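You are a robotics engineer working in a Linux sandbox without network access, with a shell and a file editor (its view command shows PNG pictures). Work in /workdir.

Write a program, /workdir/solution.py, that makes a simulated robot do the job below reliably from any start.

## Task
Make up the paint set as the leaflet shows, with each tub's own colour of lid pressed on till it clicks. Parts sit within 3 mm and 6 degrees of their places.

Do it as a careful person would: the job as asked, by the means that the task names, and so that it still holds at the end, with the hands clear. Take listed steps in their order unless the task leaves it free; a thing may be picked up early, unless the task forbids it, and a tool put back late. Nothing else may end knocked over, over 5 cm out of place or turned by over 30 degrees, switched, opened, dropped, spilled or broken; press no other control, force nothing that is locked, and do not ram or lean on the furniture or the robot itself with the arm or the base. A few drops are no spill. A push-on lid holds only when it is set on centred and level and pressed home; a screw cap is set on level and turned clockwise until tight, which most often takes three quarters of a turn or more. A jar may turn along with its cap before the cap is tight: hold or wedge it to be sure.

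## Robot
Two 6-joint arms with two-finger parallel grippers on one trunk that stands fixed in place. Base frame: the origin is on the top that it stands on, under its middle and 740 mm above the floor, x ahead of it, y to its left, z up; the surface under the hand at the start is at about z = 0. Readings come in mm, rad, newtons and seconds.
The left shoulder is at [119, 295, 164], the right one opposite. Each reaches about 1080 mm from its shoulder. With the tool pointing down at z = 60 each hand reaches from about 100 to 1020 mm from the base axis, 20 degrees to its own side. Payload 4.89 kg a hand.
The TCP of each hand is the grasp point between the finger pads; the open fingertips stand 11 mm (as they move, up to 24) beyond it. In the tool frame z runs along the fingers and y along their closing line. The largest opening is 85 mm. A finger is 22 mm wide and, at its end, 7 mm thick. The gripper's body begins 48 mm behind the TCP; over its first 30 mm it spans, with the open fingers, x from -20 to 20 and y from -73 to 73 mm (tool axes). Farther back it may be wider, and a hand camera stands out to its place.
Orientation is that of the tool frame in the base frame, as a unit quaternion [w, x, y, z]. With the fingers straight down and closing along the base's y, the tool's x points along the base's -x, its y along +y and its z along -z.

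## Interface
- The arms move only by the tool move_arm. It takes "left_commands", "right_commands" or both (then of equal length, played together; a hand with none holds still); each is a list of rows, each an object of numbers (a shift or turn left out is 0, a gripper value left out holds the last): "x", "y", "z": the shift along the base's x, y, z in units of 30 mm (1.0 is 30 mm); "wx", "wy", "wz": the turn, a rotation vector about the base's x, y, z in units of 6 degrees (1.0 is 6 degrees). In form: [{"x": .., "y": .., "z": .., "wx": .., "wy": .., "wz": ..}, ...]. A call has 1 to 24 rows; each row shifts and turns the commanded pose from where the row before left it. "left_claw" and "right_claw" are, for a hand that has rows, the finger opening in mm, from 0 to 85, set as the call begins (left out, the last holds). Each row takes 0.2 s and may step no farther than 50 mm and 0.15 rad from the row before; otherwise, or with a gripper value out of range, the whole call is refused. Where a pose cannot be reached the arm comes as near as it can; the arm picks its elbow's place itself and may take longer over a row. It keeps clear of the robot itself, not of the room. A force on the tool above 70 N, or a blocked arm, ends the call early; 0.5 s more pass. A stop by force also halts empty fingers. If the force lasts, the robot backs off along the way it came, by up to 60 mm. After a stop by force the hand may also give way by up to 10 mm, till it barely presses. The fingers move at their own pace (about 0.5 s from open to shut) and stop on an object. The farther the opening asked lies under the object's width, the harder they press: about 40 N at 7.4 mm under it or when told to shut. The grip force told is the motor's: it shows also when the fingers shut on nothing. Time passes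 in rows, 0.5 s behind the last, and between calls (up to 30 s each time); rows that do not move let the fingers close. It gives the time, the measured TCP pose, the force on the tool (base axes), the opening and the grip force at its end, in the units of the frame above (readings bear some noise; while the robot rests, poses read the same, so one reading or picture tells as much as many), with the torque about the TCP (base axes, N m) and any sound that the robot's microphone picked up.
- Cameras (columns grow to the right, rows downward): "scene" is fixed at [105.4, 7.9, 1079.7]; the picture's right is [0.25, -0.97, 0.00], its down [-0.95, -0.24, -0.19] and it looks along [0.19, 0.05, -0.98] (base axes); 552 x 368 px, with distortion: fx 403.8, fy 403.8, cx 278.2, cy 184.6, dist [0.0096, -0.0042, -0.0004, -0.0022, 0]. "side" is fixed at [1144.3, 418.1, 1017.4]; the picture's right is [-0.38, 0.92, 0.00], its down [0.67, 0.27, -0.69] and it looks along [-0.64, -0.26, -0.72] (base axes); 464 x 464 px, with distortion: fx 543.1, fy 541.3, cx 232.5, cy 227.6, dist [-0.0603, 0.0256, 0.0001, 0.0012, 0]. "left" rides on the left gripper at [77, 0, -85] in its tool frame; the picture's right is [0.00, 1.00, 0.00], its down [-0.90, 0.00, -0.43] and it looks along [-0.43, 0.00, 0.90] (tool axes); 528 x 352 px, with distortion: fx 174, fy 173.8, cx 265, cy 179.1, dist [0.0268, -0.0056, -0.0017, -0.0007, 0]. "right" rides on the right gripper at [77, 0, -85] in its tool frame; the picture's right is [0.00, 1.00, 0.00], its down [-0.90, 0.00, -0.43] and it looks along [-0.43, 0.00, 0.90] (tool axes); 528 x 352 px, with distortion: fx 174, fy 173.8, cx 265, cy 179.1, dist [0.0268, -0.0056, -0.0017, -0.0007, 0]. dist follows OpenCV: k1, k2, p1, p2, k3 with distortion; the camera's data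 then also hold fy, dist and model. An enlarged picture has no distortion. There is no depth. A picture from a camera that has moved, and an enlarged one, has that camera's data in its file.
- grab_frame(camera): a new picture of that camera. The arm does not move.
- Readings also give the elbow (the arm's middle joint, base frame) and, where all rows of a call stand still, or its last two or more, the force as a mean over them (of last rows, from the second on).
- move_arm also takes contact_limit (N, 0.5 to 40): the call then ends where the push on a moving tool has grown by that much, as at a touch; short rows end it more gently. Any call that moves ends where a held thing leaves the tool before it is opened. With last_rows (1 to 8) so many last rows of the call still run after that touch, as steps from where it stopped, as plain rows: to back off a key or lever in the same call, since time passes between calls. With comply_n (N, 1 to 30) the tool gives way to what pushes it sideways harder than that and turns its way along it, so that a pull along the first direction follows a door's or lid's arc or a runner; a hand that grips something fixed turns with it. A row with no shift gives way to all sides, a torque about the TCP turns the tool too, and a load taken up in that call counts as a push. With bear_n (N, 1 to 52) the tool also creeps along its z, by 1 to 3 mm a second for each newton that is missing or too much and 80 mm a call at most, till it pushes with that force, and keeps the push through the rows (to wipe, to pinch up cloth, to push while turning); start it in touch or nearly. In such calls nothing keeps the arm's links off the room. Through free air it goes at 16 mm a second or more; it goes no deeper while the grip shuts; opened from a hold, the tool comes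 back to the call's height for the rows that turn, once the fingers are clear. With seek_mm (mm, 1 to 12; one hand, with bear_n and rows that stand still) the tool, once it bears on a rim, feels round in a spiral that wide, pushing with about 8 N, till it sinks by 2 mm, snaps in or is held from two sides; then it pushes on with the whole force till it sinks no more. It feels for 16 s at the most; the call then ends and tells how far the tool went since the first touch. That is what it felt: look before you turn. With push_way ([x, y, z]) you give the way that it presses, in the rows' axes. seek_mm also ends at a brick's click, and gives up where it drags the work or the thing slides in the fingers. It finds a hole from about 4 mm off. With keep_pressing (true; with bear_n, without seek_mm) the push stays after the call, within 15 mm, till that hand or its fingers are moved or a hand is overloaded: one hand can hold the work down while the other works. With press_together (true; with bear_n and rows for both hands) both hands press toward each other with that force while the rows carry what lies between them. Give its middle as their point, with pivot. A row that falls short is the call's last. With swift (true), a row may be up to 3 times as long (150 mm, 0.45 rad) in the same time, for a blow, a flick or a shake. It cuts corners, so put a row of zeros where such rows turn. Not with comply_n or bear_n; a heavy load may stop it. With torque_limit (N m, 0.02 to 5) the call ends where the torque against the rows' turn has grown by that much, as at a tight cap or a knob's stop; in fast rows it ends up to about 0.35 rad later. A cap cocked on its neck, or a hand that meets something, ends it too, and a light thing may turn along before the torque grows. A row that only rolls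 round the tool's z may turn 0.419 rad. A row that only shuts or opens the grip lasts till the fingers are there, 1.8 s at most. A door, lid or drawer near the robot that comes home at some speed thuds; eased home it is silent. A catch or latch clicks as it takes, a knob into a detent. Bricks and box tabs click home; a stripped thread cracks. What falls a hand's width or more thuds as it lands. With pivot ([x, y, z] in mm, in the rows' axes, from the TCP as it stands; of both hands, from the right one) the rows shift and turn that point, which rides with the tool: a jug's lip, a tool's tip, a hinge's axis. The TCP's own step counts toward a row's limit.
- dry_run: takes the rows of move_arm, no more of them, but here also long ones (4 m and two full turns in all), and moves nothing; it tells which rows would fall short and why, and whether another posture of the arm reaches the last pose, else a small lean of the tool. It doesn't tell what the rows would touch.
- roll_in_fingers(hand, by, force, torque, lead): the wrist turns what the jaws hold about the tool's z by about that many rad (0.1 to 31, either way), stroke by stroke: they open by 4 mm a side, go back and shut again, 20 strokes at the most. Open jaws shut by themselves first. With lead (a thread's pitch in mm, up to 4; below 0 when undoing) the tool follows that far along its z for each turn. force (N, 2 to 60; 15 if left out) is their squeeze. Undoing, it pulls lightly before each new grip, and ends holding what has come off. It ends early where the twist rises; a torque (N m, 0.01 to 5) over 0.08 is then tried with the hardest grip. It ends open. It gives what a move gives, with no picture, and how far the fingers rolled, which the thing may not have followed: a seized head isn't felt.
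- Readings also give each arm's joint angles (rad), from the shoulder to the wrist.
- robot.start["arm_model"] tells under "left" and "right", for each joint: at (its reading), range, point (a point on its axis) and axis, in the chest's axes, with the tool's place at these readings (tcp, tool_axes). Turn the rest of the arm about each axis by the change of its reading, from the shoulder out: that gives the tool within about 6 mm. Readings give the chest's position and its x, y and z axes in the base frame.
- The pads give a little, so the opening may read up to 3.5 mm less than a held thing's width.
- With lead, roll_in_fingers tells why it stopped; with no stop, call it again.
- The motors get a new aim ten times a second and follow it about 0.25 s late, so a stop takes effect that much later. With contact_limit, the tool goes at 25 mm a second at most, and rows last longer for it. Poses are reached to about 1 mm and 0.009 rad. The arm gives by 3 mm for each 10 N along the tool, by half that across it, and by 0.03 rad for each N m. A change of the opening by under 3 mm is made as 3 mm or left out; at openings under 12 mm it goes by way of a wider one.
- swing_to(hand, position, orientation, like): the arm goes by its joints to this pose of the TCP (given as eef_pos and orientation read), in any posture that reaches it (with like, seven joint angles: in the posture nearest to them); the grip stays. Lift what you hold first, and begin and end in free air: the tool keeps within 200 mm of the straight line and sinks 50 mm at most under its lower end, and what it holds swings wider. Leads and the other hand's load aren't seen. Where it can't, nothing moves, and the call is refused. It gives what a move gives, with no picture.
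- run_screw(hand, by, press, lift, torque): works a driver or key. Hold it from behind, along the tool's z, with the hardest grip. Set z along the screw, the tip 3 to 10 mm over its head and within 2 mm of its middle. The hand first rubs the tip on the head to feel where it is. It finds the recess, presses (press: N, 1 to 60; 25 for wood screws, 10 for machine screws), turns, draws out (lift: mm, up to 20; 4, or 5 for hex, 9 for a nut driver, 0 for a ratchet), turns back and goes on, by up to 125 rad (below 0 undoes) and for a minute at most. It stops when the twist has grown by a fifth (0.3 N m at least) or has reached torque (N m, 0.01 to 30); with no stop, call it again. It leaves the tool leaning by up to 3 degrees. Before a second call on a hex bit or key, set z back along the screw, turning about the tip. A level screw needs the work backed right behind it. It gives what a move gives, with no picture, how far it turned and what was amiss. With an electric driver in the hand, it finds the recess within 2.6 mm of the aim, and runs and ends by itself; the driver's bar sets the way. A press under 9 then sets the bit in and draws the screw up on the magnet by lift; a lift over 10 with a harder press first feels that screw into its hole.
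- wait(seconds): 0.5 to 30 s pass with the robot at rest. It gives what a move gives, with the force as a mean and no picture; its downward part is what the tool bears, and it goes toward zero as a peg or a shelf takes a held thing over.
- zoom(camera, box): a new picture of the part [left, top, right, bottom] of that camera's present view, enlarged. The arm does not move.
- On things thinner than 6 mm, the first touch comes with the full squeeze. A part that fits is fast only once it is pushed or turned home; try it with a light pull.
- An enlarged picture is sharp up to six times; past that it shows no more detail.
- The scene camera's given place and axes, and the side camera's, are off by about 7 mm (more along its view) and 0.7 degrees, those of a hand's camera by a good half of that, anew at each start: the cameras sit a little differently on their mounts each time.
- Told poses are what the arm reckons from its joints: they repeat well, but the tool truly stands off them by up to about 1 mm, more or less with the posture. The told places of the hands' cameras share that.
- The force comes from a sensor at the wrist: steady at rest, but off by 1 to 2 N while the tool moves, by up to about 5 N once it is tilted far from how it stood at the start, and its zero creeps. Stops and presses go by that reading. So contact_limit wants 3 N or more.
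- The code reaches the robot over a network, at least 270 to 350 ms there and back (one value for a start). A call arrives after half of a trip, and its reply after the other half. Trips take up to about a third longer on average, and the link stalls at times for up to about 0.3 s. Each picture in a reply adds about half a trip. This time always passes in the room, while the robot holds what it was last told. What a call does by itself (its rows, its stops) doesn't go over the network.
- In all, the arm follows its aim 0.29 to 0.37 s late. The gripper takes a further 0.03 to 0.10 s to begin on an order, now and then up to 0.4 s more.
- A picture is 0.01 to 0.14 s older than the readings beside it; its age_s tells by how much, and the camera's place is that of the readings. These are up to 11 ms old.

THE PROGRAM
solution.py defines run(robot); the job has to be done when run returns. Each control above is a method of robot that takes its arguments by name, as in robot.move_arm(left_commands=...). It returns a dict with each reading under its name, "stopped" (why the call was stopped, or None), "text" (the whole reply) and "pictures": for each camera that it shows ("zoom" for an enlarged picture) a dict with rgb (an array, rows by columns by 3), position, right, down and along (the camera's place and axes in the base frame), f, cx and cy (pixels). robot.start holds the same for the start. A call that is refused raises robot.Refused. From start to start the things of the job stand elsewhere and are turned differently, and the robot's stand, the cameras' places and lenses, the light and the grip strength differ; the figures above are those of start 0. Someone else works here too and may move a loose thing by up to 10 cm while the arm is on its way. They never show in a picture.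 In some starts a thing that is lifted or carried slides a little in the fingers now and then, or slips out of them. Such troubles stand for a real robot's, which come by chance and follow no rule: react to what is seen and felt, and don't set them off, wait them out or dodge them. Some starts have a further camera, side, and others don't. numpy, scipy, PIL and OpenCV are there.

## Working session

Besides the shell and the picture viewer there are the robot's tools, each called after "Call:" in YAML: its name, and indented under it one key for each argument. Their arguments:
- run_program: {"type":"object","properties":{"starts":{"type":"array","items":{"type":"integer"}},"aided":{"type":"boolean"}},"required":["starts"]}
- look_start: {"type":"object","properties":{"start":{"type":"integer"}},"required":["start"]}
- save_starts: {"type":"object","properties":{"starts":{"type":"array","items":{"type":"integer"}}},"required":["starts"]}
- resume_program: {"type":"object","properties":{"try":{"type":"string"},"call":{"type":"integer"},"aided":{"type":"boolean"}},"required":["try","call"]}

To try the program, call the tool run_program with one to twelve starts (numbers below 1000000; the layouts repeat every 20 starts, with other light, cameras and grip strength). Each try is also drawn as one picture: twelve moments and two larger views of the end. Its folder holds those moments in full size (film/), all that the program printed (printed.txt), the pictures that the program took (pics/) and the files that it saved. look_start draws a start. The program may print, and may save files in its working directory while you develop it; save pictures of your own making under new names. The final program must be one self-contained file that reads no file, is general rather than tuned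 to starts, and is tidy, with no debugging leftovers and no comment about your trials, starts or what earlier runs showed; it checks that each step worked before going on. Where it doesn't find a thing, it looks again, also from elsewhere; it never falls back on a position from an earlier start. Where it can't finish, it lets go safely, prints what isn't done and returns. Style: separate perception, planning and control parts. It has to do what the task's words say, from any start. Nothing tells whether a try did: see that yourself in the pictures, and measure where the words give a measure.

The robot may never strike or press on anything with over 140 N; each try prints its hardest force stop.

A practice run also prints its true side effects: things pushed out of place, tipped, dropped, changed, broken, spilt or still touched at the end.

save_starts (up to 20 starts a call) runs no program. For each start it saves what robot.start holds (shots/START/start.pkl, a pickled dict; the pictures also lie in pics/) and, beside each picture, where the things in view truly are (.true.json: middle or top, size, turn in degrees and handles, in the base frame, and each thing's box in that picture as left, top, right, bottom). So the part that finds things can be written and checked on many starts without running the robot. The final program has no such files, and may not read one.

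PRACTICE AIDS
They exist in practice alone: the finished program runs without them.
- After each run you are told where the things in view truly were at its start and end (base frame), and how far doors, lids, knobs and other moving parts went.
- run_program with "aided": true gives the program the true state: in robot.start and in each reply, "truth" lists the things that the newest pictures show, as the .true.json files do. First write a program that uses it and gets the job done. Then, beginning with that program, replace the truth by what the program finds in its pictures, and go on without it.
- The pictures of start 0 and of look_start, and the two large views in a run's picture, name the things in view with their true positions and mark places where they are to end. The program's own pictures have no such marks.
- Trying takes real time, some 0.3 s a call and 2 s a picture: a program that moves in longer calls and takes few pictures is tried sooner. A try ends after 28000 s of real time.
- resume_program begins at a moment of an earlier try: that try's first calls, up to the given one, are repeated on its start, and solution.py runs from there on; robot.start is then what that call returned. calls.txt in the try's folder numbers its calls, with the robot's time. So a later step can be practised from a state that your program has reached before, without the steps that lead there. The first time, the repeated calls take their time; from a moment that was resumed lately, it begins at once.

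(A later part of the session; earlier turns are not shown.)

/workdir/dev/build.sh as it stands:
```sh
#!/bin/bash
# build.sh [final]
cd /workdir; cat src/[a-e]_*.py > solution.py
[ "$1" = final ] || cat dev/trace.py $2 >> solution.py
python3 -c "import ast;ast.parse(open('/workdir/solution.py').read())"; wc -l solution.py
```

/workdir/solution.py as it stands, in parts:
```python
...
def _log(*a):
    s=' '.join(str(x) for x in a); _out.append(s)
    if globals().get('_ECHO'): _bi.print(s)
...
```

Call:
run_program:
  starts: [104,111,112,113,114,115,117,118,119,124]
  aided: true

```text
start 104: the program ran to its end; ended at 528 s after 301 calls; force stops 0; side effects: none; picture: runs/024_start104/film.png
truly, at the start (base frame, mm): paint holder middle [233.0, 69.0, 19.0], turned -96.0 degrees; red paint tub middle [228.0, -115.0, 15.0], turned 172.0 degrees; orange paint tub middle [289.0, 296.0, 15.0], turned 128.0 degrees; yellow paint tub middle [80.0, 220.0, 15.0], turned 79.0 degrees; green paint tub middle [347.0, 179.0, 15.0], turned 71.0 degrees; blue paint tub middle [422.0, 201.0, 15.0], turned 108.0 degrees; purple paint tub middle [207.0, 362.0, 15.0], turned 44.0 degrees; chubby brush middle [399.0, 14.0, 83.0], turned -88.0 degrees; red tub lid middle [165.0, 264.0, 6.0], turned 4.0 degrees; orange tub lid middle [92.0, -85.0, 6.0], turned 69.0 degrees; yellow tub lid middle [346.0, -158.0, 6.0], turned 150.0 degrees; green tub lid middle [105.0, 130.0, 6.0], turned -126.0 degrees; blue tub lid middle [380.0, -261.0, 6.0], turned 59.0 degrees; purple tub lid middle [169.0, -144.0, 6.0], turned -127.0 degrees; leaflet middle [571.0, 146.0, 133.0], turned -92.0 degrees; brush block middle [399.0, 14.0, 18.0], turned -88.0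 degrees
truly, at the end (base frame, mm): paint holder middle [233.0, 69.0, 19.0], turned -96.0 degrees; red paint tub middle [272.0, 148.0, 23.0], turned -173.0 degrees; orange paint tub middle [265.0, 89.0, 23.0], turned 112.0 degrees; yellow paint tub middle [260.0, 32.0, 23.0], turned 64.0 degrees; green paint tub middle [212.0, 153.0, 23.0], turned 86.0 degrees; blue paint tub middle [205.0, 96.0, 23.0], turned 123.0 degrees; purple paint tub middle [200.0, 38.0, 23.0], turned 59.0 degrees; chubby brush middle [254.0, -24.0, 83.0], turned -73.0 degrees; red tub lid middle [272.0, 148.0, 37.0], turned -26.0 degrees; orange tub lid middle [265.0, 89.0, 37.0], turned 69.0 degrees; yellow tub lid middle [260.0, 32.0, 37.0], turned -180.0 degrees; green tub lid middle [212.0, 153.0, 37.0], turned -141.0 degrees; blue tub lid middle [205.0, 96.0, 37.0], turned 104.0 degrees; purple tub lid middle [200.0, 38.0, 37.0], turned -112.0 degrees
The paint set is made up.

start 111: the program ran to its end; ended at 555 s after 316 calls; force stops 0; side effects: none; picture: runs/024_start111/film.png
truly, at the start (base frame, mm): paint holder middle [272.0, 61.0, 19.0], turned -85.0 degrees; red paint tub middle [261.0, 281.0, 15.0], turned 132.0 degrees; orange paint tub middle [411.0, 148.0, 15.0], turned 172.0 degrees; yellow paint tub middle [161.0, 195.0, 15.0], turned 124.0 degrees; green paint tub middle [383.0, 231.0, 15.0], turned -29.0 degrees; blue paint tub middle [218.0, -132.0, 15.0], turned -133.0 degrees; purple paint tub middle [100.0, 89.0, 15.0], turned 73.0 degrees; chubby brush middle [401.0, -50.0, 83.0], turned -88.0 degrees; red tub lid middle [296.0, -307.0, 6.0], turned -39.0 degrees; orange tub lid middle [442.0, -128.0, 6.0], turned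 -8.0 degrees; yellow tub lid middle [397.0, 38.0, 6.0], turned 81.0 degrees; green tub lid middle [341.0, -155.0, 6.0], turned 19.0 degrees; blue tub lid middle [57.0, -76.0, 6.0], turned 167.0 degrees; purple tub lid middle [64.0, -196.0, 6.0], turned -148.0 degrees; sealed thickener tub middle [620.0, 590.0, 40.0], turned -78.0 degrees; brush block middle [401.0, -50.0, 18.0], turned -88.0 degrees
truly, at the end (base frame, mm): paint holder middle [272.0, 60.0, 19.0], turned -85.0 degrees; red paint tub middle [295.0, 144.0, 23.0], turned 117.0 degrees; orange paint tub middle [300.0, 87.0, 23.0], turned 172.0 degrees; yellow paint tub middle [305.0, 29.0, 23.0], turned 110.0 degrees; green paint tub middle [235.0, 139.0, 23.0], turned -28.0 degrees; blue paint tub middle [240.0, 81.0, 23.0], turned -87.0 degrees; purple paint tub middle [245.0, 23.0, 23.0], turned 58.0 degrees; chubby brush middle [309.0, -27.0, 83.0], turned -88.0 degrees; red tub lid middle [295.0, 144.0, 37.0], turned 5.0 degrees; orange tub lid middle [300.0, 87.0, 37.0], turned 52.0 degrees; yellow tub lid middle [305.0, 29.0, 37.0], turned 81.0 degrees; green tub lid middle [235.0, 139.0, 37.0], turned 35.0 degrees; blue tub lid middle [240.0, 81.0, 37.0], turned -148.0 degrees; purple tub lid middle [245.0, 23.0, 37.0], turned -118.0 degrees
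The paint set is made up.

start 112: the program ran to its end; ended at 560 s after 311 calls; force stops 0; side effects: none; picture: runs/024_start112/film.png
truly, at the start (base frame, mm): paint holder middle [263.0, 174.0, 19.0], turned 166.0 degrees; red paint tub middle [504.0, 242.0, 15.0], turned 96.0 degrees; orange paint tub middle [303.0, -83.0, 15.0], turned 21.0 degrees; yellow paint tub middle [454.0, 78.0, 15.0], turned -105.0 degrees; green paint tub middle [535.0, 31.0, 15.0], turned 62.0 degrees; blue paint tub middle [469.0, 150.0, 15.0], turned 101.0 degrees; purple paint tub middle [234.0, 389.0, 15.0], turned 161.0 degrees; chubby brush middle [448.0, -106.0, 83.0], turned -60.0 degrees; red tub lid middle [162.0, -116.0, 6.0], turned -180.0 degrees; orange tub lid middle [372.0, -215.0, 6.0], turned 37.0 degrees; yellow tub lid middle [470.0, 20.0, 6.0], turned 160.0 degrees; green tub lid middle [380.0, 14.0, 6.0], turned 93.0 degrees; blue tub lid middle [549.0, -258.0, 6.0], turned -102.0 degrees; purple tub lid middle [293.0, -170.0, 6.0], turned -62.0 degrees; brush block middle [448.0, -106.0, 18.0], turned -60.0 degrees; sealed thickener tub middle [720.0, 590.0, 40.0], turned -78.0 degrees
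truly, at the end (base frame, mm): paint holder middle [263.0, 174.0, 19.0], turned 166.0 degrees; red paint tub middle [336.0, 126.0, 23.0], turned 67.0 degrees; orange paint tub middle [280.0, 140.0, 23.0], turned 37.0 degrees; yellow paint tub middle [223.0, 153.0, 23.0], turned -150.0 degrees; green paint tub middle [350.0, 184.0, 23.0], turned 77.0 degrees; blue paint tub middle [294.0, 197.0, 23.0], turned 111.0 degrees; purple paint tub middle [238.0, 211.0, 23.0], turned 162.0 degrees; chubby brush middle [169.0, 166.0, 83.0], turned -15.0 degrees; red tub lid middle [336.0, 126.0, 37.0], turned -180.0 degrees; orange tub lid middle [280.0, 140.0, 37.0], turned 82.0 degrees; yellow tub lid middle [223.0, 153.0, 37.0], turned -170.0 degrees; green tub lid middle [350.0, 184.0, 37.0], turned 111.0 degrees; blue tub lid middle [294.0, 197.0, 37.0], turned -42.0 degrees; purple tub lid middle [238.0, 211.0, 37.0], turned -17.0 degrees
The paint set is made up.

start 113: the program ran to its end; ended at 724 s after 360 calls; force stops 0; side effects: none; picture: runs/024_start113/film.png
truly, at the start (base frame, mm): paint holder middle [209.0, -5.0, 19.0], turned -82.0 degrees; red paint tub middle [361.0, 10.0, 15.0], turned 1.0 degrees; orange paint tub middle [68.0, 293.0, 15.0], turned 68.0 degrees; yellow paint tub middle [42.0, 194.0, 15.0], turned 15.0 degrees; green paint tub middle [269.0, 176.0, 15.0], turned -25.0 degrees; blue paint tub middle [40.0, 94.0, 15.0], turned 33.0 degrees; purple paint tub middle [201.0, 166.0, 15.0], turned -15.0 degrees; chubby brush middle [339.0, -64.0, 83.0], turned -93.0 degrees; red tub lid middle [51.0, -76.0, 6.0], turned 103.0 degrees; orange tub lid middle [262.0, -195.0, 6.0], turned 149.0 degrees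; yellow tub lid middle [187.0, -223.0, 6.0], turned 159.0 degrees; green tub lid middle [325.0, -197.0, 6.0], turned 25.0 degrees; blue tub lid middle [196.0, -352.0, 6.0], turned -87.0 degrees; purple tub lid middle [436.0, -156.0, 6.0], turned -123.0 degrees; leaflet middle [510.0, 116.0, 133.0], turned -88.0 degrees; brush block middle [339.0, -64.0, 18.0], turned -93.0 degrees
truly, at the end (base frame, mm): paint holder middle [209.0, -5.0, 19.0], turned -82.0 degrees; red paint tub middle [229.0, 81.0, 23.0], turned 16.0 degrees; orange paint tub middle [236.0, 23.0, 23.0], turned 38.0 degrees; yellow paint tub middle [243.0, -35.0, 23.0], turned -15.0 degrees; green paint tub middle [169.0, 72.0, 23.0], turned -25.0 degrees; blue paint tub middle [177.0, 15.0, 23.0], turned 18.0 degrees; purple paint tub middle [185.0, -43.0, 23.0], turned -30.0 degrees; chubby brush middle [250.0, -90.0, 83.0], turned -108.0 degrees; red tub lid middle [229.0, 81.0, 37.0], turned 87.0 degrees; orange tub lid middle [236.0, 23.0, 37.0], turned 164.0 degrees; yellow tub lid middle [243.0, -35.0, 37.0], turned 174.0 degrees; green tub lid middle [169.0, 72.0, 37.0], turned 24.0 degrees; blue tub lid middle [177.0, 15.0, 37.0], turned -102.0 degrees; purple tub lid middle [185.0, -43.0, 37.0], turned -93.0 degrees
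The paint set is made up.

start 114: the program ran to its end; ended at 602 s after 340 calls; force stops 0; side effects: none; picture: runs/024_start114/film.png
truly, at the start (base frame, mm): paint holder middle [293.0, -15.0, 19.0], turned -90.0 degrees; red paint tub middle [367.0, 313.0, 15.0], turned 27.0 degrees; orange paint tub middle [433.0, 148.0, 15.0], turned 48.0 degrees; yellow paint tub middle [148.0, 133.0, 15.0], turned 127.0 degrees; green paint tub middle [295.0, 280.0, 15.0], turned -95.0 degrees; blue paint tub middle [320.0, 205.0, 15.0], turned 41.0 degrees; purple paint tub middle [115.0, 255.0, 15.0], turned -95.0 degrees; chubby brush middle [445.0, -93.0, 83.0], turned -85.0 degrees; red tub lid middle [339.0, -349.0, 6.0], turned 51.0 degrees; orange tub lid middle [441.0, -240.0, 6.0], turned -69.0 degrees; yellow tub lid middle [188.0, -99.0, 6.0], turned -176.0 degrees; green tub lid middle [321.0, -201.0, 6.0], turned 62.0 degrees; blue tub lid middle [460.0, 9.0, 6.0], turned -148.0 degrees; purple tub lid middle [194.0, -191.0, 6.0], turned -167.0 degrees; leaflet middle [632.0, 35.0, 133.0], turned -87.0 degrees; brush block middle [445.0, -93.0, 18.0], turned -85.0 degrees
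truly, at the end (base frame, mm): paint holder middle [294.0, -16.0, 19.0], turned -90.0 degrees; red paint tub middle [324.0, 67.0, 23.0], turned 12.0 degrees; orange paint tub middle [324.0, 9.0, 23.0], turned 48.0 degrees; yellow paint tub middle [324.0, -50.0, 23.0], turned 98.0 degrees; green paint tub middle [264.0, 66.0, 23.0], turned -109.0 degrees; blue paint tub middle [264.0, 8.0, 23.0], turned 26.0 degrees; purple paint tub middle [265.0, -50.0, 23.0], turned -127.0 degrees; chubby brush middle [324.0, -106.0, 83.0], turned -101.0 degrees; red tub lid middle [324.0, 67.0, 37.0], turned 112.0 degrees; orange tub lid middle [324.0, 9.0, 37.0], turned -39.0 degrees; yellow tub lid middle [324.0, -50.0, 37.0], turned 169.0 degrees; green tub lid middle [264.0, 66.0, 37.0], turned 77.0 degrees; blue tub lid middle [264.0, 8.0, 37.0], turned -163.0 degrees; purple tub lid middle [265.0, -50.0, 37.0], turned -152.0 degrees
The paint set is made up.

start 115: the program ran to its end; ended at 557 s after 308 calls; force stops 0; side effects: none; picture: runs/024_start115/film.png
truly, at the start (base frame, mm): paint holder middle [226.0, -64.0, 19.0], turned -7.0 degrees; red paint tub middle [524.0, 69.0, 15.0], turned 101.0 degrees; orange paint tub middle [212.0, 89.0, 15.0], turned 178.0 degrees; yellow paint tub middle [486.0, -4.0, 15.0], turned 69.0 degrees; green paint tub middle [389.0, 75.0, 15.0], turned -165.0 degrees; blue paint tub middle [240.0, 166.0, 15.0], turned -43.0 degrees; purple paint tub middle [375.0, 296.0, 15.0], turned 168.0 degrees; chubby brush middle [519.0, -164.0, 83.0], turned -81.0 degrees; red tub lid middle [415.0, -49.0, 6.0], turned 66.0 degrees; orange tub lid middle [385.0, -182.0, 6.0], turned -165.0 degrees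; yellow tub lid middle [360.0, -349.0, 6.0], turned -54.0 degrees; green tub lid middle [430.0, -406.0, 6.0], turned -20.0 degrees; blue tub lid middle [413.0, -246.0, 6.0], turned -55.0 degrees; purple tub lid middle [512.0, -76.0, 6.0], turned -51.0 degrees; leaflet middle [686.0, 25.0, 133.0], turned -88.0 degrees; brush block middle [519.0, -164.0, 18.0], turned -81.0 degrees
truly, at the end (base frame, mm): paint holder middle [226.0, -64.0, 19.0], turned -8.0 degrees; red paint tub middle [149.0, -25.0, 23.0], turned 56.0 degrees; orange paint tub middle [206.0, -32.0, 23.0], turned 163.0 degrees; yellow paint tub middle [264.0, -39.0, 23.0], turned 34.0 degrees; green paint tub middle [141.0, -83.0, 23.0], turned 150.0 degrees; blue paint tub middle [198.0, -92.0, 23.0], turned -72.0 degrees; purple paint tub middle [256.0, -99.0, 23.0], turned 109.0 degrees; chubby brush middle [319.0, -47.0, 83.0], turned -51.0 degrees; red tub lid middle [149.0, -25.0, 37.0], turned 51.0 degrees; orange tub lid middle [206.0, -32.0, 37.0], turned -165.0 degrees; yellow tub lid middle [264.0, -39.0, 37.0], turned -39.0 degrees; green tub lid middle [141.0, -83.0, 37.0], turned 55.0 degrees; blue tub lid middle [198.0, -92.0, 37.0], turned -70.0 degrees; purple tub lid middle [256.0, -99.0, 37.0], turned -67.0 degrees
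The paint set is made up.

start 117: the program ran to its end; ended at 584 s after 317 calls; force stops 0; side effects: none; picture: runs/024_start117/film.png
truly, at the start (base frame, mm): paint holder middle [277.0, -13.0, 19.0], turned 66.0 degrees; red paint tub middle [460.0, -21.0, 15.0], turned 52.0 degrees; orange paint tub middle [190.0, 208.0, 15.0], turned 92.0 degrees; yellow paint tub middle [440.0, 232.0, 15.0], turned 33.0 degrees; green paint tub middle [351.0, 192.0, 15.0], turned -60.0 degrees; blue paint tub middle [244.0, 193.0, 15.0], turned -121.0 degrees; purple paint tub middle [466.0, 75.0, 15.0], turned 4.0 degrees; chubby brush middle [437.0, -180.0, 83.0], turned -90.0 degrees; red tub lid middle [405.0, -331.0, 6.0], turned 112.0 degrees; orange tub lid middle [270.0, -236.0, 6.0], turned 85.0 degrees; yellow tub lid middle [468.0, -269.0, 6.0], turned -146.0 degrees; green tub lid middle [365.0, -234.0, 6.0], turned -78.0 degrees; blue tub lid middle [103.0, -126.0, 6.0], turned 62.0 degrees; purple tub lid middle [313.0, -347.0, 6.0], turned 82.0 degrees; leaflet middle [610.0, 49.0, 133.0], turned -94.0 degrees; sealed thickener tub middle [670.0, 440.0, 40.0], turned -78.0 degrees
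truly, at the end (base frame, mm): paint holder middle [277.0, -13.0, 19.0], turned 66.0 degrees; red paint tub middle [217.0, -77.0, 23.0], turned 52.0 degrees; orange paint tub middle [241.0, -23.0, 23.0], turned 32.0 degrees; yellow paint tub middle [264.0, 31.0, 23.0], turned -12.0 degrees; green paint tub middle [272.0, -100.0, 23.0], turned -75.0 degrees; blue paint tub middle [295.0, -46.0, 23.0], turned -136.0 degrees; purple paint tub middle [319.0, 6.0, 23.0], turned 4.0 degrees; chubby brush middle [285.0, 82.0, 83.0], turned -75.0 degrees; red tub lid middle [217.0, -77.0, 37.0], turned 112.0 degrees; orange tub lid middle [241.0, -23.0, 37.0], turned 85.0 degrees; yellow tub lid middle [264.0, 31.0, 37.0], turned -101.0 degrees; green tub lid middle [272.0, -100.0, 37.0], turned -63.0 degrees; blue tub lid middle [295.0, -46.0, 37.0], turned 94.0 degrees; purple tub lid middle [319.0, 6.0, 37.0], turned 97.0 degrees
The paint set is made up.

start 118: the program ran to its end; ended at 600 s after 318 calls; force stops 0; side effects: none; picture: runs/024_start118/film.png
truly, at the start (base frame, mm): paint holder middle [260.0, 100.0, 19.0], turned -90.0 degrees; red paint tub middle [324.0, 319.0, 15.0], turned 68.0 degrees; orange paint tub middle [285.0, 441.0, 15.0], turned 72.0 degrees; yellow paint tub middle [414.0, 202.0, 15.0], turned 72.0 degrees; green paint tub middle [204.0, 404.0, 15.0], turned -19.0 degrees; blue paint tub middle [444.0, 335.0, 15.0], turned 31.0 degrees; purple paint tub middle [157.0, 40.0, 15.0], turned -87.0 degrees; chubby brush middle [406.0, 22.0, 83.0], turned -72.0 degrees; red tub lid middle [175.0, -265.0, 6.0], turned -27.0 degrees; orange tub lid middle [200.0, -93.0, 6.0], turned -29.0 degrees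; yellow tub lid middle [201.0, 267.0, 6.0], turned -48.0 degrees; green tub lid middle [381.0, 110.0, 6.0], turned 35.0 degrees; blue tub lid middle [59.0, -75.0, 6.0], turned 173.0 degrees; purple tub lid middle [362.0, -92.0, 6.0], turned 92.0 degrees; leaflet middle [589.0, 123.0, 133.0], turned -88.0 degrees; brush block middle [406.0, 22.0, 18.0], turned -72.0 degrees
truly, at the end (base frame, mm): paint holder middle [260.0, 100.0, 19.0], turned -90.0 degrees; red paint tub middle [291.0, 182.0, 23.0], turned 68.0 degrees; orange paint tub middle [291.0, 124.0, 23.0], turned 72.0 degrees; yellow paint tub middle [290.0, 66.0, 23.0], turned 56.0 degrees; green paint tub middle [230.0, 181.0, 23.0], turned -33.0 degrees; blue paint tub middle [230.0, 124.0, 23.0], turned 31.0 degrees; purple paint tub middle [230.0, 66.0, 23.0], turned -88.0 degrees; chubby brush middle [290.0, 10.0, 83.0], turned -87.0 degrees; red tub lid middle [291.0, 182.0, 37.0], turned 3.0 degrees; orange tub lid middle [291.0, 124.0, 37.0], turned -14.0 degrees; yellow tub lid middle [290.0, 66.0, 37.0], turned -63.0 degrees; green tub lid middle [230.0, 181.0, 37.0], turned 35.0 degrees; blue tub lid middle [230.0, 124.0, 37.0], turned -157.0 degrees; purple tub lid middle [230.0, 66.0, 37.0], turned 107.0 degrees
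The paint set is made up.

start 119: the program ran to its end; ended at 599 s after 324 calls; force stops 0; side effects: none; picture: runs/024_start119/film.png
truly, at the start (base frame, mm): paint holder middle [220.0, -8.0, 19.0], turned 168.0 degrees; red paint tub middle [476.0, 107.0, 15.0], turned -13.0 degrees; orange paint tub middle [417.0, 42.0, 15.0], turned 14.0 degrees; yellow paint tub middle [403.0, 255.0, 15.0], turned -10.0 degrees; green paint tub middle [506.0, 10.0, 15.0], turned 133.0 degrees; blue paint tub middle [472.0, 272.0, 15.0], turned -114.0 degrees; purple paint tub middle [172.0, 158.0, 15.0], turned 132.0 degrees; chubby brush middle [519.0, -97.0, 83.0], turned -116.0 degrees; red tub lid middle [417.0, -404.0, 6.0], turned -45.0 degrees; orange tub lid middle [297.0, -419.0, 6.0], turned -44.0 degrees; yellow tub lid middle [182.0, -280.0, 6.0], turned 50.0 degrees; green tub lid middle [378.0, -319.0, 6.0], turned -74.0 degrees; blue tub lid middle [624.0, -204.0, 6.0], turned -18.0 degrees; purple tub lid middle [441.0, -227.0, 6.0], turned 88.0 degrees; leaflet middle [686.0, 73.0, 133.0], turned -91.0 degrees; brush block middle [519.0, -97.0, 18.0], turned -116.0 degrees
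truly, at the end (base frame, mm): paint holder middle [220.0, -8.0, 19.0], turned 168.0 degrees; red paint tub middle [295.0, -54.0, 23.0], turned -43.0 degrees; orange paint tub middle [238.0, -43.0, 23.0], turned -1.0 degrees; yellow paint tub middle [181.0, -30.0, 23.0], turned -70.0 degrees; green paint tub middle [307.0, 5.0, 23.0], turned 148.0 degrees; blue paint tub middle [250.0, 16.0, 23.0], turned -114.0 degrees; purple paint tub middle [194.0, 29.0, 23.0], turned 131.0 degrees; chubby brush middle [126.0, -19.0, 83.0], turned -72.0 degrees; red tub lid middle [295.0, -54.0, 37.0], turned 15.0 degrees; orange tub lid middle [238.0, -43.0, 37.0], turned -29.0 degrees; yellow tub lid middle [181.0, -30.0, 37.0], turned 65.0 degrees; green tub lid middle [307.0, 5.0, 37.0], turned -30.0 degrees; blue tub lid middle [250.0, 16.0, 37.0], turned -3.0 degrees; purple tub lid middle [194.0, 29.0, 37.0], turned 118.0 degrees
The paint set is made up.

start 124: the program ran to its end; ended at 542 s after 301 calls; force stops 0; side effects: none; picture: runs/024_start124/film.png
truly, at the start (base frame, mm): paint holder middle [233.0, 69.0, 19.0], turned -96.0 degrees; red paint tub middle [228.0, -115.0, 15.0], turned 172.0 degrees; orange paint tub middle [289.0, 296.0, 15.0], turned 128.0 degrees; yellow paint tub middle [80.0, 220.0, 15.0], turned 79.0 degrees; green paint tub middle [347.0, 179.0, 15.0], turned 71.0 degrees; blue paint tub middle [422.0, 201.0, 15.0], turned 108.0 degrees; purple paint tub middle [207.0, 362.0, 15.0], turned 44.0 degrees; chubby brush middle [399.0, 14.0, 83.0], turned -88.0 degrees; red tub lid middle [165.0, 264.0, 6.0], turned 4.0 degrees; orange tub lid middle [92.0, -85.0, 6.0], turned 69.0 degrees; yellow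 tub lid middle [346.0, -158.0, 6.0], turned 150.0 degrees; green tub lid middle [105.0, 130.0, 6.0], turned -126.0 degrees; blue tub lid middle [380.0, -261.0, 6.0], turned 59.0 degrees; purple tub lid middle [169.0, -144.0, 6.0], turned -127.0 degrees; leaflet middle [571.0, 146.0, 133.0], turned -92.0 degrees; sealed thickener tub middle [620.0, 590.0, 40.0], turned -78.0 degrees
truly, at the end (base frame, mm): paint holder middle [233.0, 69.0, 19.0], turned -96.0 degrees; red paint tub middle [272.0, 147.0, 23.0], turned -174.0 degrees; orange paint tub middle [266.0, 90.0, 23.0], turned 113.0 degrees; yellow paint tub middle [260.0, 32.0, 23.0], turned 64.0 degrees; green paint tub middle [212.0, 153.0, 23.0], turned 86.0 degrees; blue paint tub middle [206.0, 96.0, 23.0], turned 123.0 degrees; purple paint tub middle [200.0, 39.0, 23.0], turned 59.0 degrees; chubby brush middle [254.0, -24.0, 83.0], turned -73.0 degrees; red tub lid middle [272.0, 147.0, 37.0], turned -26.0 degrees; orange tub lid middle [266.0, 90.0, 37.0], turned 69.0 degrees; yellow tub lid middle [260.0, 32.0, 37.0], turned -179.0 degrees; green tub lid middle [212.0, 153.0, 37.0], turned -141.0 degrees; blue tub lid middle [206.0, 96.0, 37.0], turned 104.0 degrees; purple tub lid middle [200.0, 39.0, 37.0], turned -112.0 degrees
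The paint set is made up.
```

```bash
cd /workdir && for d in runs/024_*; do echo "== $d"; grep -h "AUDIT\|MOVED\|Trouble\|SEEK\|press_lid\|END" $d/trace.txt | cut -c1-150 | awk '{k=$2 $3 $4; c[k]++; if (c[k]<=2) print}' | head -12; done
```

```text
== runs/024_start104
  [19] t53.3 prepare: AUDIT0 stand err [-3.0, 2.0, 0]
END t527.9 calls 301 cpu 40
== runs/024_start111
  [18] t47.4 prepare: AUDIT0 stand err [3.0, -6.0, 0]
END t554.5 calls 316 cpu 40
== runs/024_start112
  [17] t43.4 prepare: AUDIT0 stand err [10.0, 1.0, 0]
END t559.7 calls 311 cpu 36
== runs/024_start113
  [18] t52.6 prepare: AUDIT0 stand err [-3.0, 7.0, 0]
## Trouble: the fingers did not close on the green lid.
END t723.4 calls 360 cpu 62
== runs/024_start114
  [18] t47.1 prepare: AUDIT0 stand err [1.0, 3.0, 0]
## Trouble: the fingers did not close on the purple tub.
END t601.8 calls 340 cpu 46
== runs/024_start115
  [18] t49.9 prepare: AUDIT0 stand err [-3.0, -0.0, 0]
END t557.2 calls 308 cpu 38
== runs/024_start117
  [18] t50.2 prepare: AUDIT0 stand err [1.0, -10.0, 0]
END t583.6 calls 317 cpu 43
== runs/024_start118
  [18] t49.9 prepare: AUDIT0 stand err [5.0, -2.0, 0]
END t600.2 calls 318 cpu 43
== runs/024_start119
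  [18] t44.2 prepare: AUDIT0 stand err [4.0, 7.0, 1]
  [174] MOVED orange lid [ 304. -420.    0.] -> [ 293. -421.    0.]
END t598.5 calls 324 cpu 40
== runs/024_start124
  [19] t51.2 prepare: AUDIT0 stand err [-0.0, 0.0, 0]
END t542.1 calls 301 cpu 36
```

```bash
cd /workdir && dev/build.sh dev tmp/b_moved.py
```

```text
2085 solution.py
```

Call:
run_program:
  starts: [104,113,117]
  aided: true

```text
start 104: the program ran to its end; ended at 673 s after 391 calls; force stops 0; side effects: none; picture: runs/025_start104/film.png
truly, at the start (base frame, mm): paint holder middle [233.0, 69.0, 19.0], turned -96.0 degrees; red paint tub middle [228.0, -115.0, 15.0], turned 172.0 degrees; orange paint tub middle [289.0, 296.0, 15.0], turned 128.0 degrees; yellow paint tub middle [80.0, 220.0, 15.0], turned 79.0 degrees; green paint tub middle [347.0, 179.0, 15.0], turned 71.0 degrees; blue paint tub middle [422.0, 201.0, 15.0], turned 108.0 degrees; purple paint tub middle [207.0, 362.0, 15.0], turned 44.0 degrees; chubby brush middle [399.0, 14.0, 83.0], turned -88.0 degrees; red tub lid middle [165.0, 264.0, 6.0], turned 4.0 degrees; orange tub lid middle [92.0, -85.0, 6.0], turned 69.0 degrees; yellow tub lid middle [346.0, -158.0, 6.0], turned 150.0 degrees; green tub lid middle [105.0, 130.0, 6.0], turned -126.0 degrees; blue tub lid middle [380.0, -261.0, 6.0], turned 59.0 degrees; purple tub lid middle [169.0, -144.0, 6.0], turned -127.0 degrees; leaflet middle [571.0, 146.0, 133.0], turned -92.0 degrees; brush block middle [399.0, 14.0, 18.0], turned -88.0 degrees
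truly, at the end (base frame, mm): paint holder middle [233.0, 69.0, 19.0], turned -96.0 degrees; red paint tub middle [272.0, 148.0, 23.0], turned -173.0 degrees; orange paint tub middle [266.0, 90.0, 23.0], turned 129.0 degrees; yellow paint tub middle [259.0, 33.0, 23.0], turned 64.0 degrees; green paint tub middle [212.0, 154.0, 23.0], turned 55.0 degrees; blue paint tub middle [206.0, 96.0, 23.0], turned 139.0 degrees; purple paint tub middle [200.0, 39.0, 23.0], turned 29.0 degrees; chubby brush middle [254.0, -24.0, 83.0], turned -73.0 degrees; red tub lid middle [272.0, 148.0, 37.0], turned -26.0 degrees; orange tub lid middle [266.0, 90.0, 37.0], turned 54.0 degrees; yellow tub lid middle [259.0, 33.0, 37.0], turned -180.0 degrees; green tub lid middle [212.0, 154.0, 37.0], turned -141.0 degrees; blue tub lid middle [206.0, 96.0, 37.0], turned 120.0 degrees; purple tub lid middle [200.0, 39.0, 37.0], turned -112.0 degrees
The paint set is made up.

start 113: the program ran to its end; ended at 913 s after 456 calls; force stops 0; side effects: none; picture: runs/025_start113/film.png
truly, at the start (base frame, mm): paint holder middle [209.0, -5.0, 19.0], turned -82.0 degrees; red paint tub middle [361.0, 10.0, 15.0], turned 1.0 degrees; orange paint tub middle [68.0, 293.0, 15.0], turned 68.0 degrees; yellow paint tub middle [42.0, 194.0, 15.0], turned 15.0 degrees; green paint tub middle [269.0, 176.0, 15.0], turned -25.0 degrees; blue paint tub middle [40.0, 94.0, 15.0], turned 33.0 degrees; purple paint tub middle [201.0, 166.0, 15.0], turned -15.0 degrees; chubby brush middle [339.0, -64.0, 83.0], turned -93.0 degrees; red tub lid middle [51.0, -76.0, 6.0], turned 103.0 degrees; orange tub lid middle [262.0, -195.0, 6.0], turned 149.0 degrees; yellow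 tub lid middle [187.0, -223.0, 6.0], turned 159.0 degrees; green tub lid middle [325.0, -197.0, 6.0], turned 25.0 degrees; blue tub lid middle [196.0, -352.0, 6.0], turned -87.0 degrees; purple tub lid middle [436.0, -156.0, 6.0], turned -123.0 degrees; leaflet middle [510.0, 116.0, 133.0], turned -88.0 degrees; brush block middle [339.0, -64.0, 18.0], turned -93.0 degrees
truly, at the end (base frame, mm): paint holder middle [209.0, -5.0, 19.0], turned -82.0 degrees; red paint tub middle [228.0, 81.0, 23.0], turned 16.0 degrees; orange paint tub middle [236.0, 22.0, 23.0], turned 39.0 degrees; yellow paint tub middle [244.0, -35.0, 23.0], turned -45.0 degrees; green paint tub middle [168.0, 72.0, 23.0], turned -10.0 degrees; blue paint tub middle [177.0, 14.0, 23.0], turned 19.0 degrees; purple paint tub middle [184.0, -43.0, 23.0], turned -30.0 degrees; chubby brush middle [251.0, -90.0, 83.0], turned -93.0 degrees; red tub lid middle [228.0, 81.0, 37.0], turned 88.0 degrees; orange tub lid middle [236.0, 22.0, 37.0], turned 179.0 degrees; yellow tub lid middle [244.0, -35.0, 37.0], turned 174.0 degrees; green tub lid middle [168.0, 72.0, 37.0], turned 25.0 degrees; blue tub lid middle [177.0, 14.0, 37.0], turned -72.0 degrees; purple tub lid middle [184.0, -43.0, 37.0], turned -93.0 degrees
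The paint set is made up.

start 117: the program ran to its end; ended at 761 s after 429 calls; force stops 0; side effects: none; picture: runs/025_start117/film.png
truly, at the start (base frame, mm): paint holder middle [277.0, -13.0, 19.0], turned 66.0 degrees; red paint tub middle [460.0, -21.0, 15.0], turned 52.0 degrees; orange paint tub middle [190.0, 208.0, 15.0], turned 92.0 degrees; yellow paint tub middle [440.0, 232.0, 15.0], turned 33.0 degrees; green paint tub middle [351.0, 192.0, 15.0], turned -60.0 degrees; blue paint tub middle [244.0, 193.0, 15.0], turned -121.0 degrees; purple paint tub middle [466.0, 75.0, 15.0], turned 4.0 degrees; chubby brush middle [437.0, -180.0, 83.0], turned -90.0 degrees; red tub lid middle [405.0, -331.0, 6.0], turned 112.0 degrees; orange tub lid middle [270.0, -236.0, 6.0], turned 85.0 degrees; yellow tub lid middle [468.0, -269.0, 6.0], turned -146.0 degrees; green tub lid middle [365.0, -234.0, 6.0], turned -78.0 degrees; blue tub lid middle [103.0, -126.0, 6.0], turned 62.0 degrees; purple tub lid middle [313.0, -347.0, 6.0], turned 82.0 degrees; leaflet middle [610.0, 49.0, 133.0], turned -94.0 degrees; sealed thickener tub middle [670.0, 440.0, 40.0], turned -78.0 degrees
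truly, at the end (base frame, mm): paint holder middle [277.0, -13.0, 19.0], turned 66.0 degrees; red paint tub middle [217.0, -77.0, 23.0], turned 52.0 degrees; orange paint tub middle [240.0, -22.0, 23.0], turned 31.0 degrees; yellow paint tub middle [264.0, 30.0, 23.0], turned -12.0 degrees; green paint tub middle [272.0, -101.0, 23.0], turned -75.0 degrees; blue paint tub middle [295.0, -47.0, 23.0], turned -136.0 degrees; purple paint tub middle [319.0, 6.0, 23.0], turned 4.0 degrees; chubby brush middle [286.0, 82.0, 83.0], turned -89.0 degrees; red tub lid middle [217.0, -77.0, 37.0], turned 112.0 degrees; orange tub lid middle [240.0, -22.0, 37.0], turned 85.0 degrees; yellow tub lid middle [264.0, 30.0, 37.0], turned -101.0 degrees; green tub lid middle [272.0, -101.0, 37.0], turned -79.0 degrees; blue tub lid middle [295.0, -47.0, 37.0], turned 92.0 degrees; purple tub lid middle [319.0, 6.0, 37.0], turned 67.0 degrees
The paint set is made up.
```

```bash
cd /workdir && for d in runs/025_*; do echo "== $d"; grep -h "FAKE\|DROP\|MOVED\|Trouble\|SEEK\|press_lid\|END" $d/trace.txt | cut -c1-110 | head -30; done
```

```text
== runs/025_start104
   FAKE move holder [-30. -28.   0.]
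   FAKE move holder [-29.  35.   0.]
   FAKE move red tub [68. -4.  0.]
  [88] MOVED red tub [ 289. -119.    0.] -> [ 227. -115.    0.]
   FAKE move green tub [ 4. 92.  0.]
## Trouble: the fingers did not close on the green tub.
   FAKE move orange lid [40.  6.  0.]
## Trouble: the fingers met something on their way round the orange lid.
  [224] MOVED orange lid [132. -79.   0.] -> [ 92. -85.   0.]
   FAKE move holder [-2. 73.  0.]
   FAKE move blue lid [-54.  50.   0.]
  [287] MOVED blue lid [ 325. -212.    0.] -> [ 379. -262.    0.]
   FAKE move brush block [-8. 66.  0.]
  [330] MOVED brush block [393.  82.   0.] -> [399.  15.   0.]
   DROP brush into block
## Trouble: the brush slipped out of the fingers.
   FAKE move holder [-47.  46.   0.]
END t672.7 calls 391 cpu 69
== runs/025_start113
   FAKE move holder [-43.   8.   0.]
  [46] MOVED yellow tub [ 33. 191.   0.] -> [ 43. 195.   0.]
   FAKE move holder [-33. -42.   0.]
   FAKE move red tub [-21.  65.   0.]
  [92] MOVED red tub [338.  73.   0.] -> [361.  10.   0.]
   FAKE move green tub [74. 58.  0.]
## Trouble: the fingers did not close on the green tub.
   FAKE move orange lid [-42.  11.   0.]
## Trouble: the fingers met something on their way round the orange lid.
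  [247] MOVED orange lid [ 221. -184.    0.] -> [ 262. -195.   -0.]
   FAKE move holder [-54.   7.   0.]
   FAKE move blue lid [ 11. -90.   0.]
  [354] MOVED blue lid [ 207. -442.    0.] -> [ 196. -353.   -0.]
   FAKE move brush block [ 12. -74.   0.]
  [396] MOVED brush block [ 352. -139.    0.] -> [340. -64.   0.]
   DROP brush into block
## Trouble: the brush slipped out of the fingers.
   FAKE move holder [-52.  82.   0.]
END t912.9 calls 456 cpu 148
== runs/025_start117
   FAKE move holder [ -1. -42.   0.]
   FAKE move holder [47. 19.  0.]
   FAKE move red tub [-27. -36.   0.]
  [100] MOVED red tub [431. -65.   0.] -> [461. -22.   0.]
   FAKE move green tub [ 4. 45.  0.]
## Trouble: the fingers did not close on the green tub.
   FAKE move orange lid [-50. -26.   0.]
## Trouble: the fingers did not close on the orange lid.
   FAKE move holder [ 40. -44.   0.]
   FAKE move blue lid [ 31. -72.   0.]
  [321] MOVED blue lid [ 134. -199.    0.] -> [ 103. -126.    0.]
   FAKE move brush block [-72. -40.   0.]
  [364] MOVED brush block [ 365. -221.    0.] -> [ 437. -181.    0.]
   DROP brush into block
## Trouble: the brush slipped out of the fingers.
   FAKE move holder [29. 30.  0.]
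END t760.6 calls 429 cpu 76
```

```bash
cd /workdir && dev/build.sh final && cp -r src tmp/src_v18 && cp solution.py tmp/solution_v18.py && md5sum solution.py && awk 'length>120' solution.py | wc -l && grep -c "truth\|pickle\|_log(" solution.py; python -m pyflakes solution.py 2>&1 | head; diff tmp/solution_021.py solution.py
```

```text
1920 solution.py
e6e1f27cf961f4c393f555336a2cdd4b  solution.py
0
0
python3.13: No module named pyflakes
320c320,325
<         return [thing.at(thing.pose) for thing in self.things if thing.pose and thing is not without]
---
>         """All that lies on the table. The brush counts as part of the block that it stands in."""
>         left_out = (without, self.brush) if without is self.block and self.brush_in_block else (without,)
>         return [thing.at(thing.pose) for thing in self.things if thing.pose and thing not in left_out]
> 
>     def plate(self):
>         return [PLATE.within(self.holder)] if self.holder else []
326d330
<         plate = [PLATE.within(self.holder)] if self.holder else []
328c332,337
<         return self.bodies(without) + plate + stand + self.strangers + POST
---
>         return self.bodies(without) + self.plate() + stand + self.strangers + POST
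> 
>     def has_room(self, thing, pose):
>         """Whether the thing can stand on the table there, give or take the error of a rough place."""
>         foot, radius = pose([4 * Z]), thing.shape.r.max()
>         return all(solid.distance(foot)[0] > radius - 9 for solid in self.loose(without=thing) + self.plate())
755c764,767
<     """Bring the places of the loose things up to date, as far as these views show them standing on the table."""
---
>     """Bring the places of the loose things up to date, as far as these views show them standing on the table.
> 
>     A thing whose place is hidden stays; one that does not show at its place is looked for round about.
>     """
757c769
<         others = [] if thing is world.block and world.brush_in_block else world.bodies(without=thing)
---
>         others = world.bodies(without=thing)
767c779
<             elif not quality > 0.4:
---
>             elif not np.isnan(quality):
777c789
<         if all(norm((body.pose.p - pose.p)[:2]) > 24 for body in world.loose(without=thing) if body.shape is not BRUSH):
---
>         if world.has_room(thing, pose):
1632,1633c1644
<         others = [] if thing is world.block else world.bodies(without=part)
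<         was = thing.pose
---
>         others, was = world.bodies(without=thing), thing.pose
1636,1637c1647,1648
<             others = [part.at(guess @ world.brush_in_block)] if thing is world.block else others
<             fit = fit_level([view], thing, guess, others)
---
>             brush = [part.at(guess @ world.brush_in_block)] if thing is world.block else []
>             fit = fit_level([view], thing, guess, others + brush)
```

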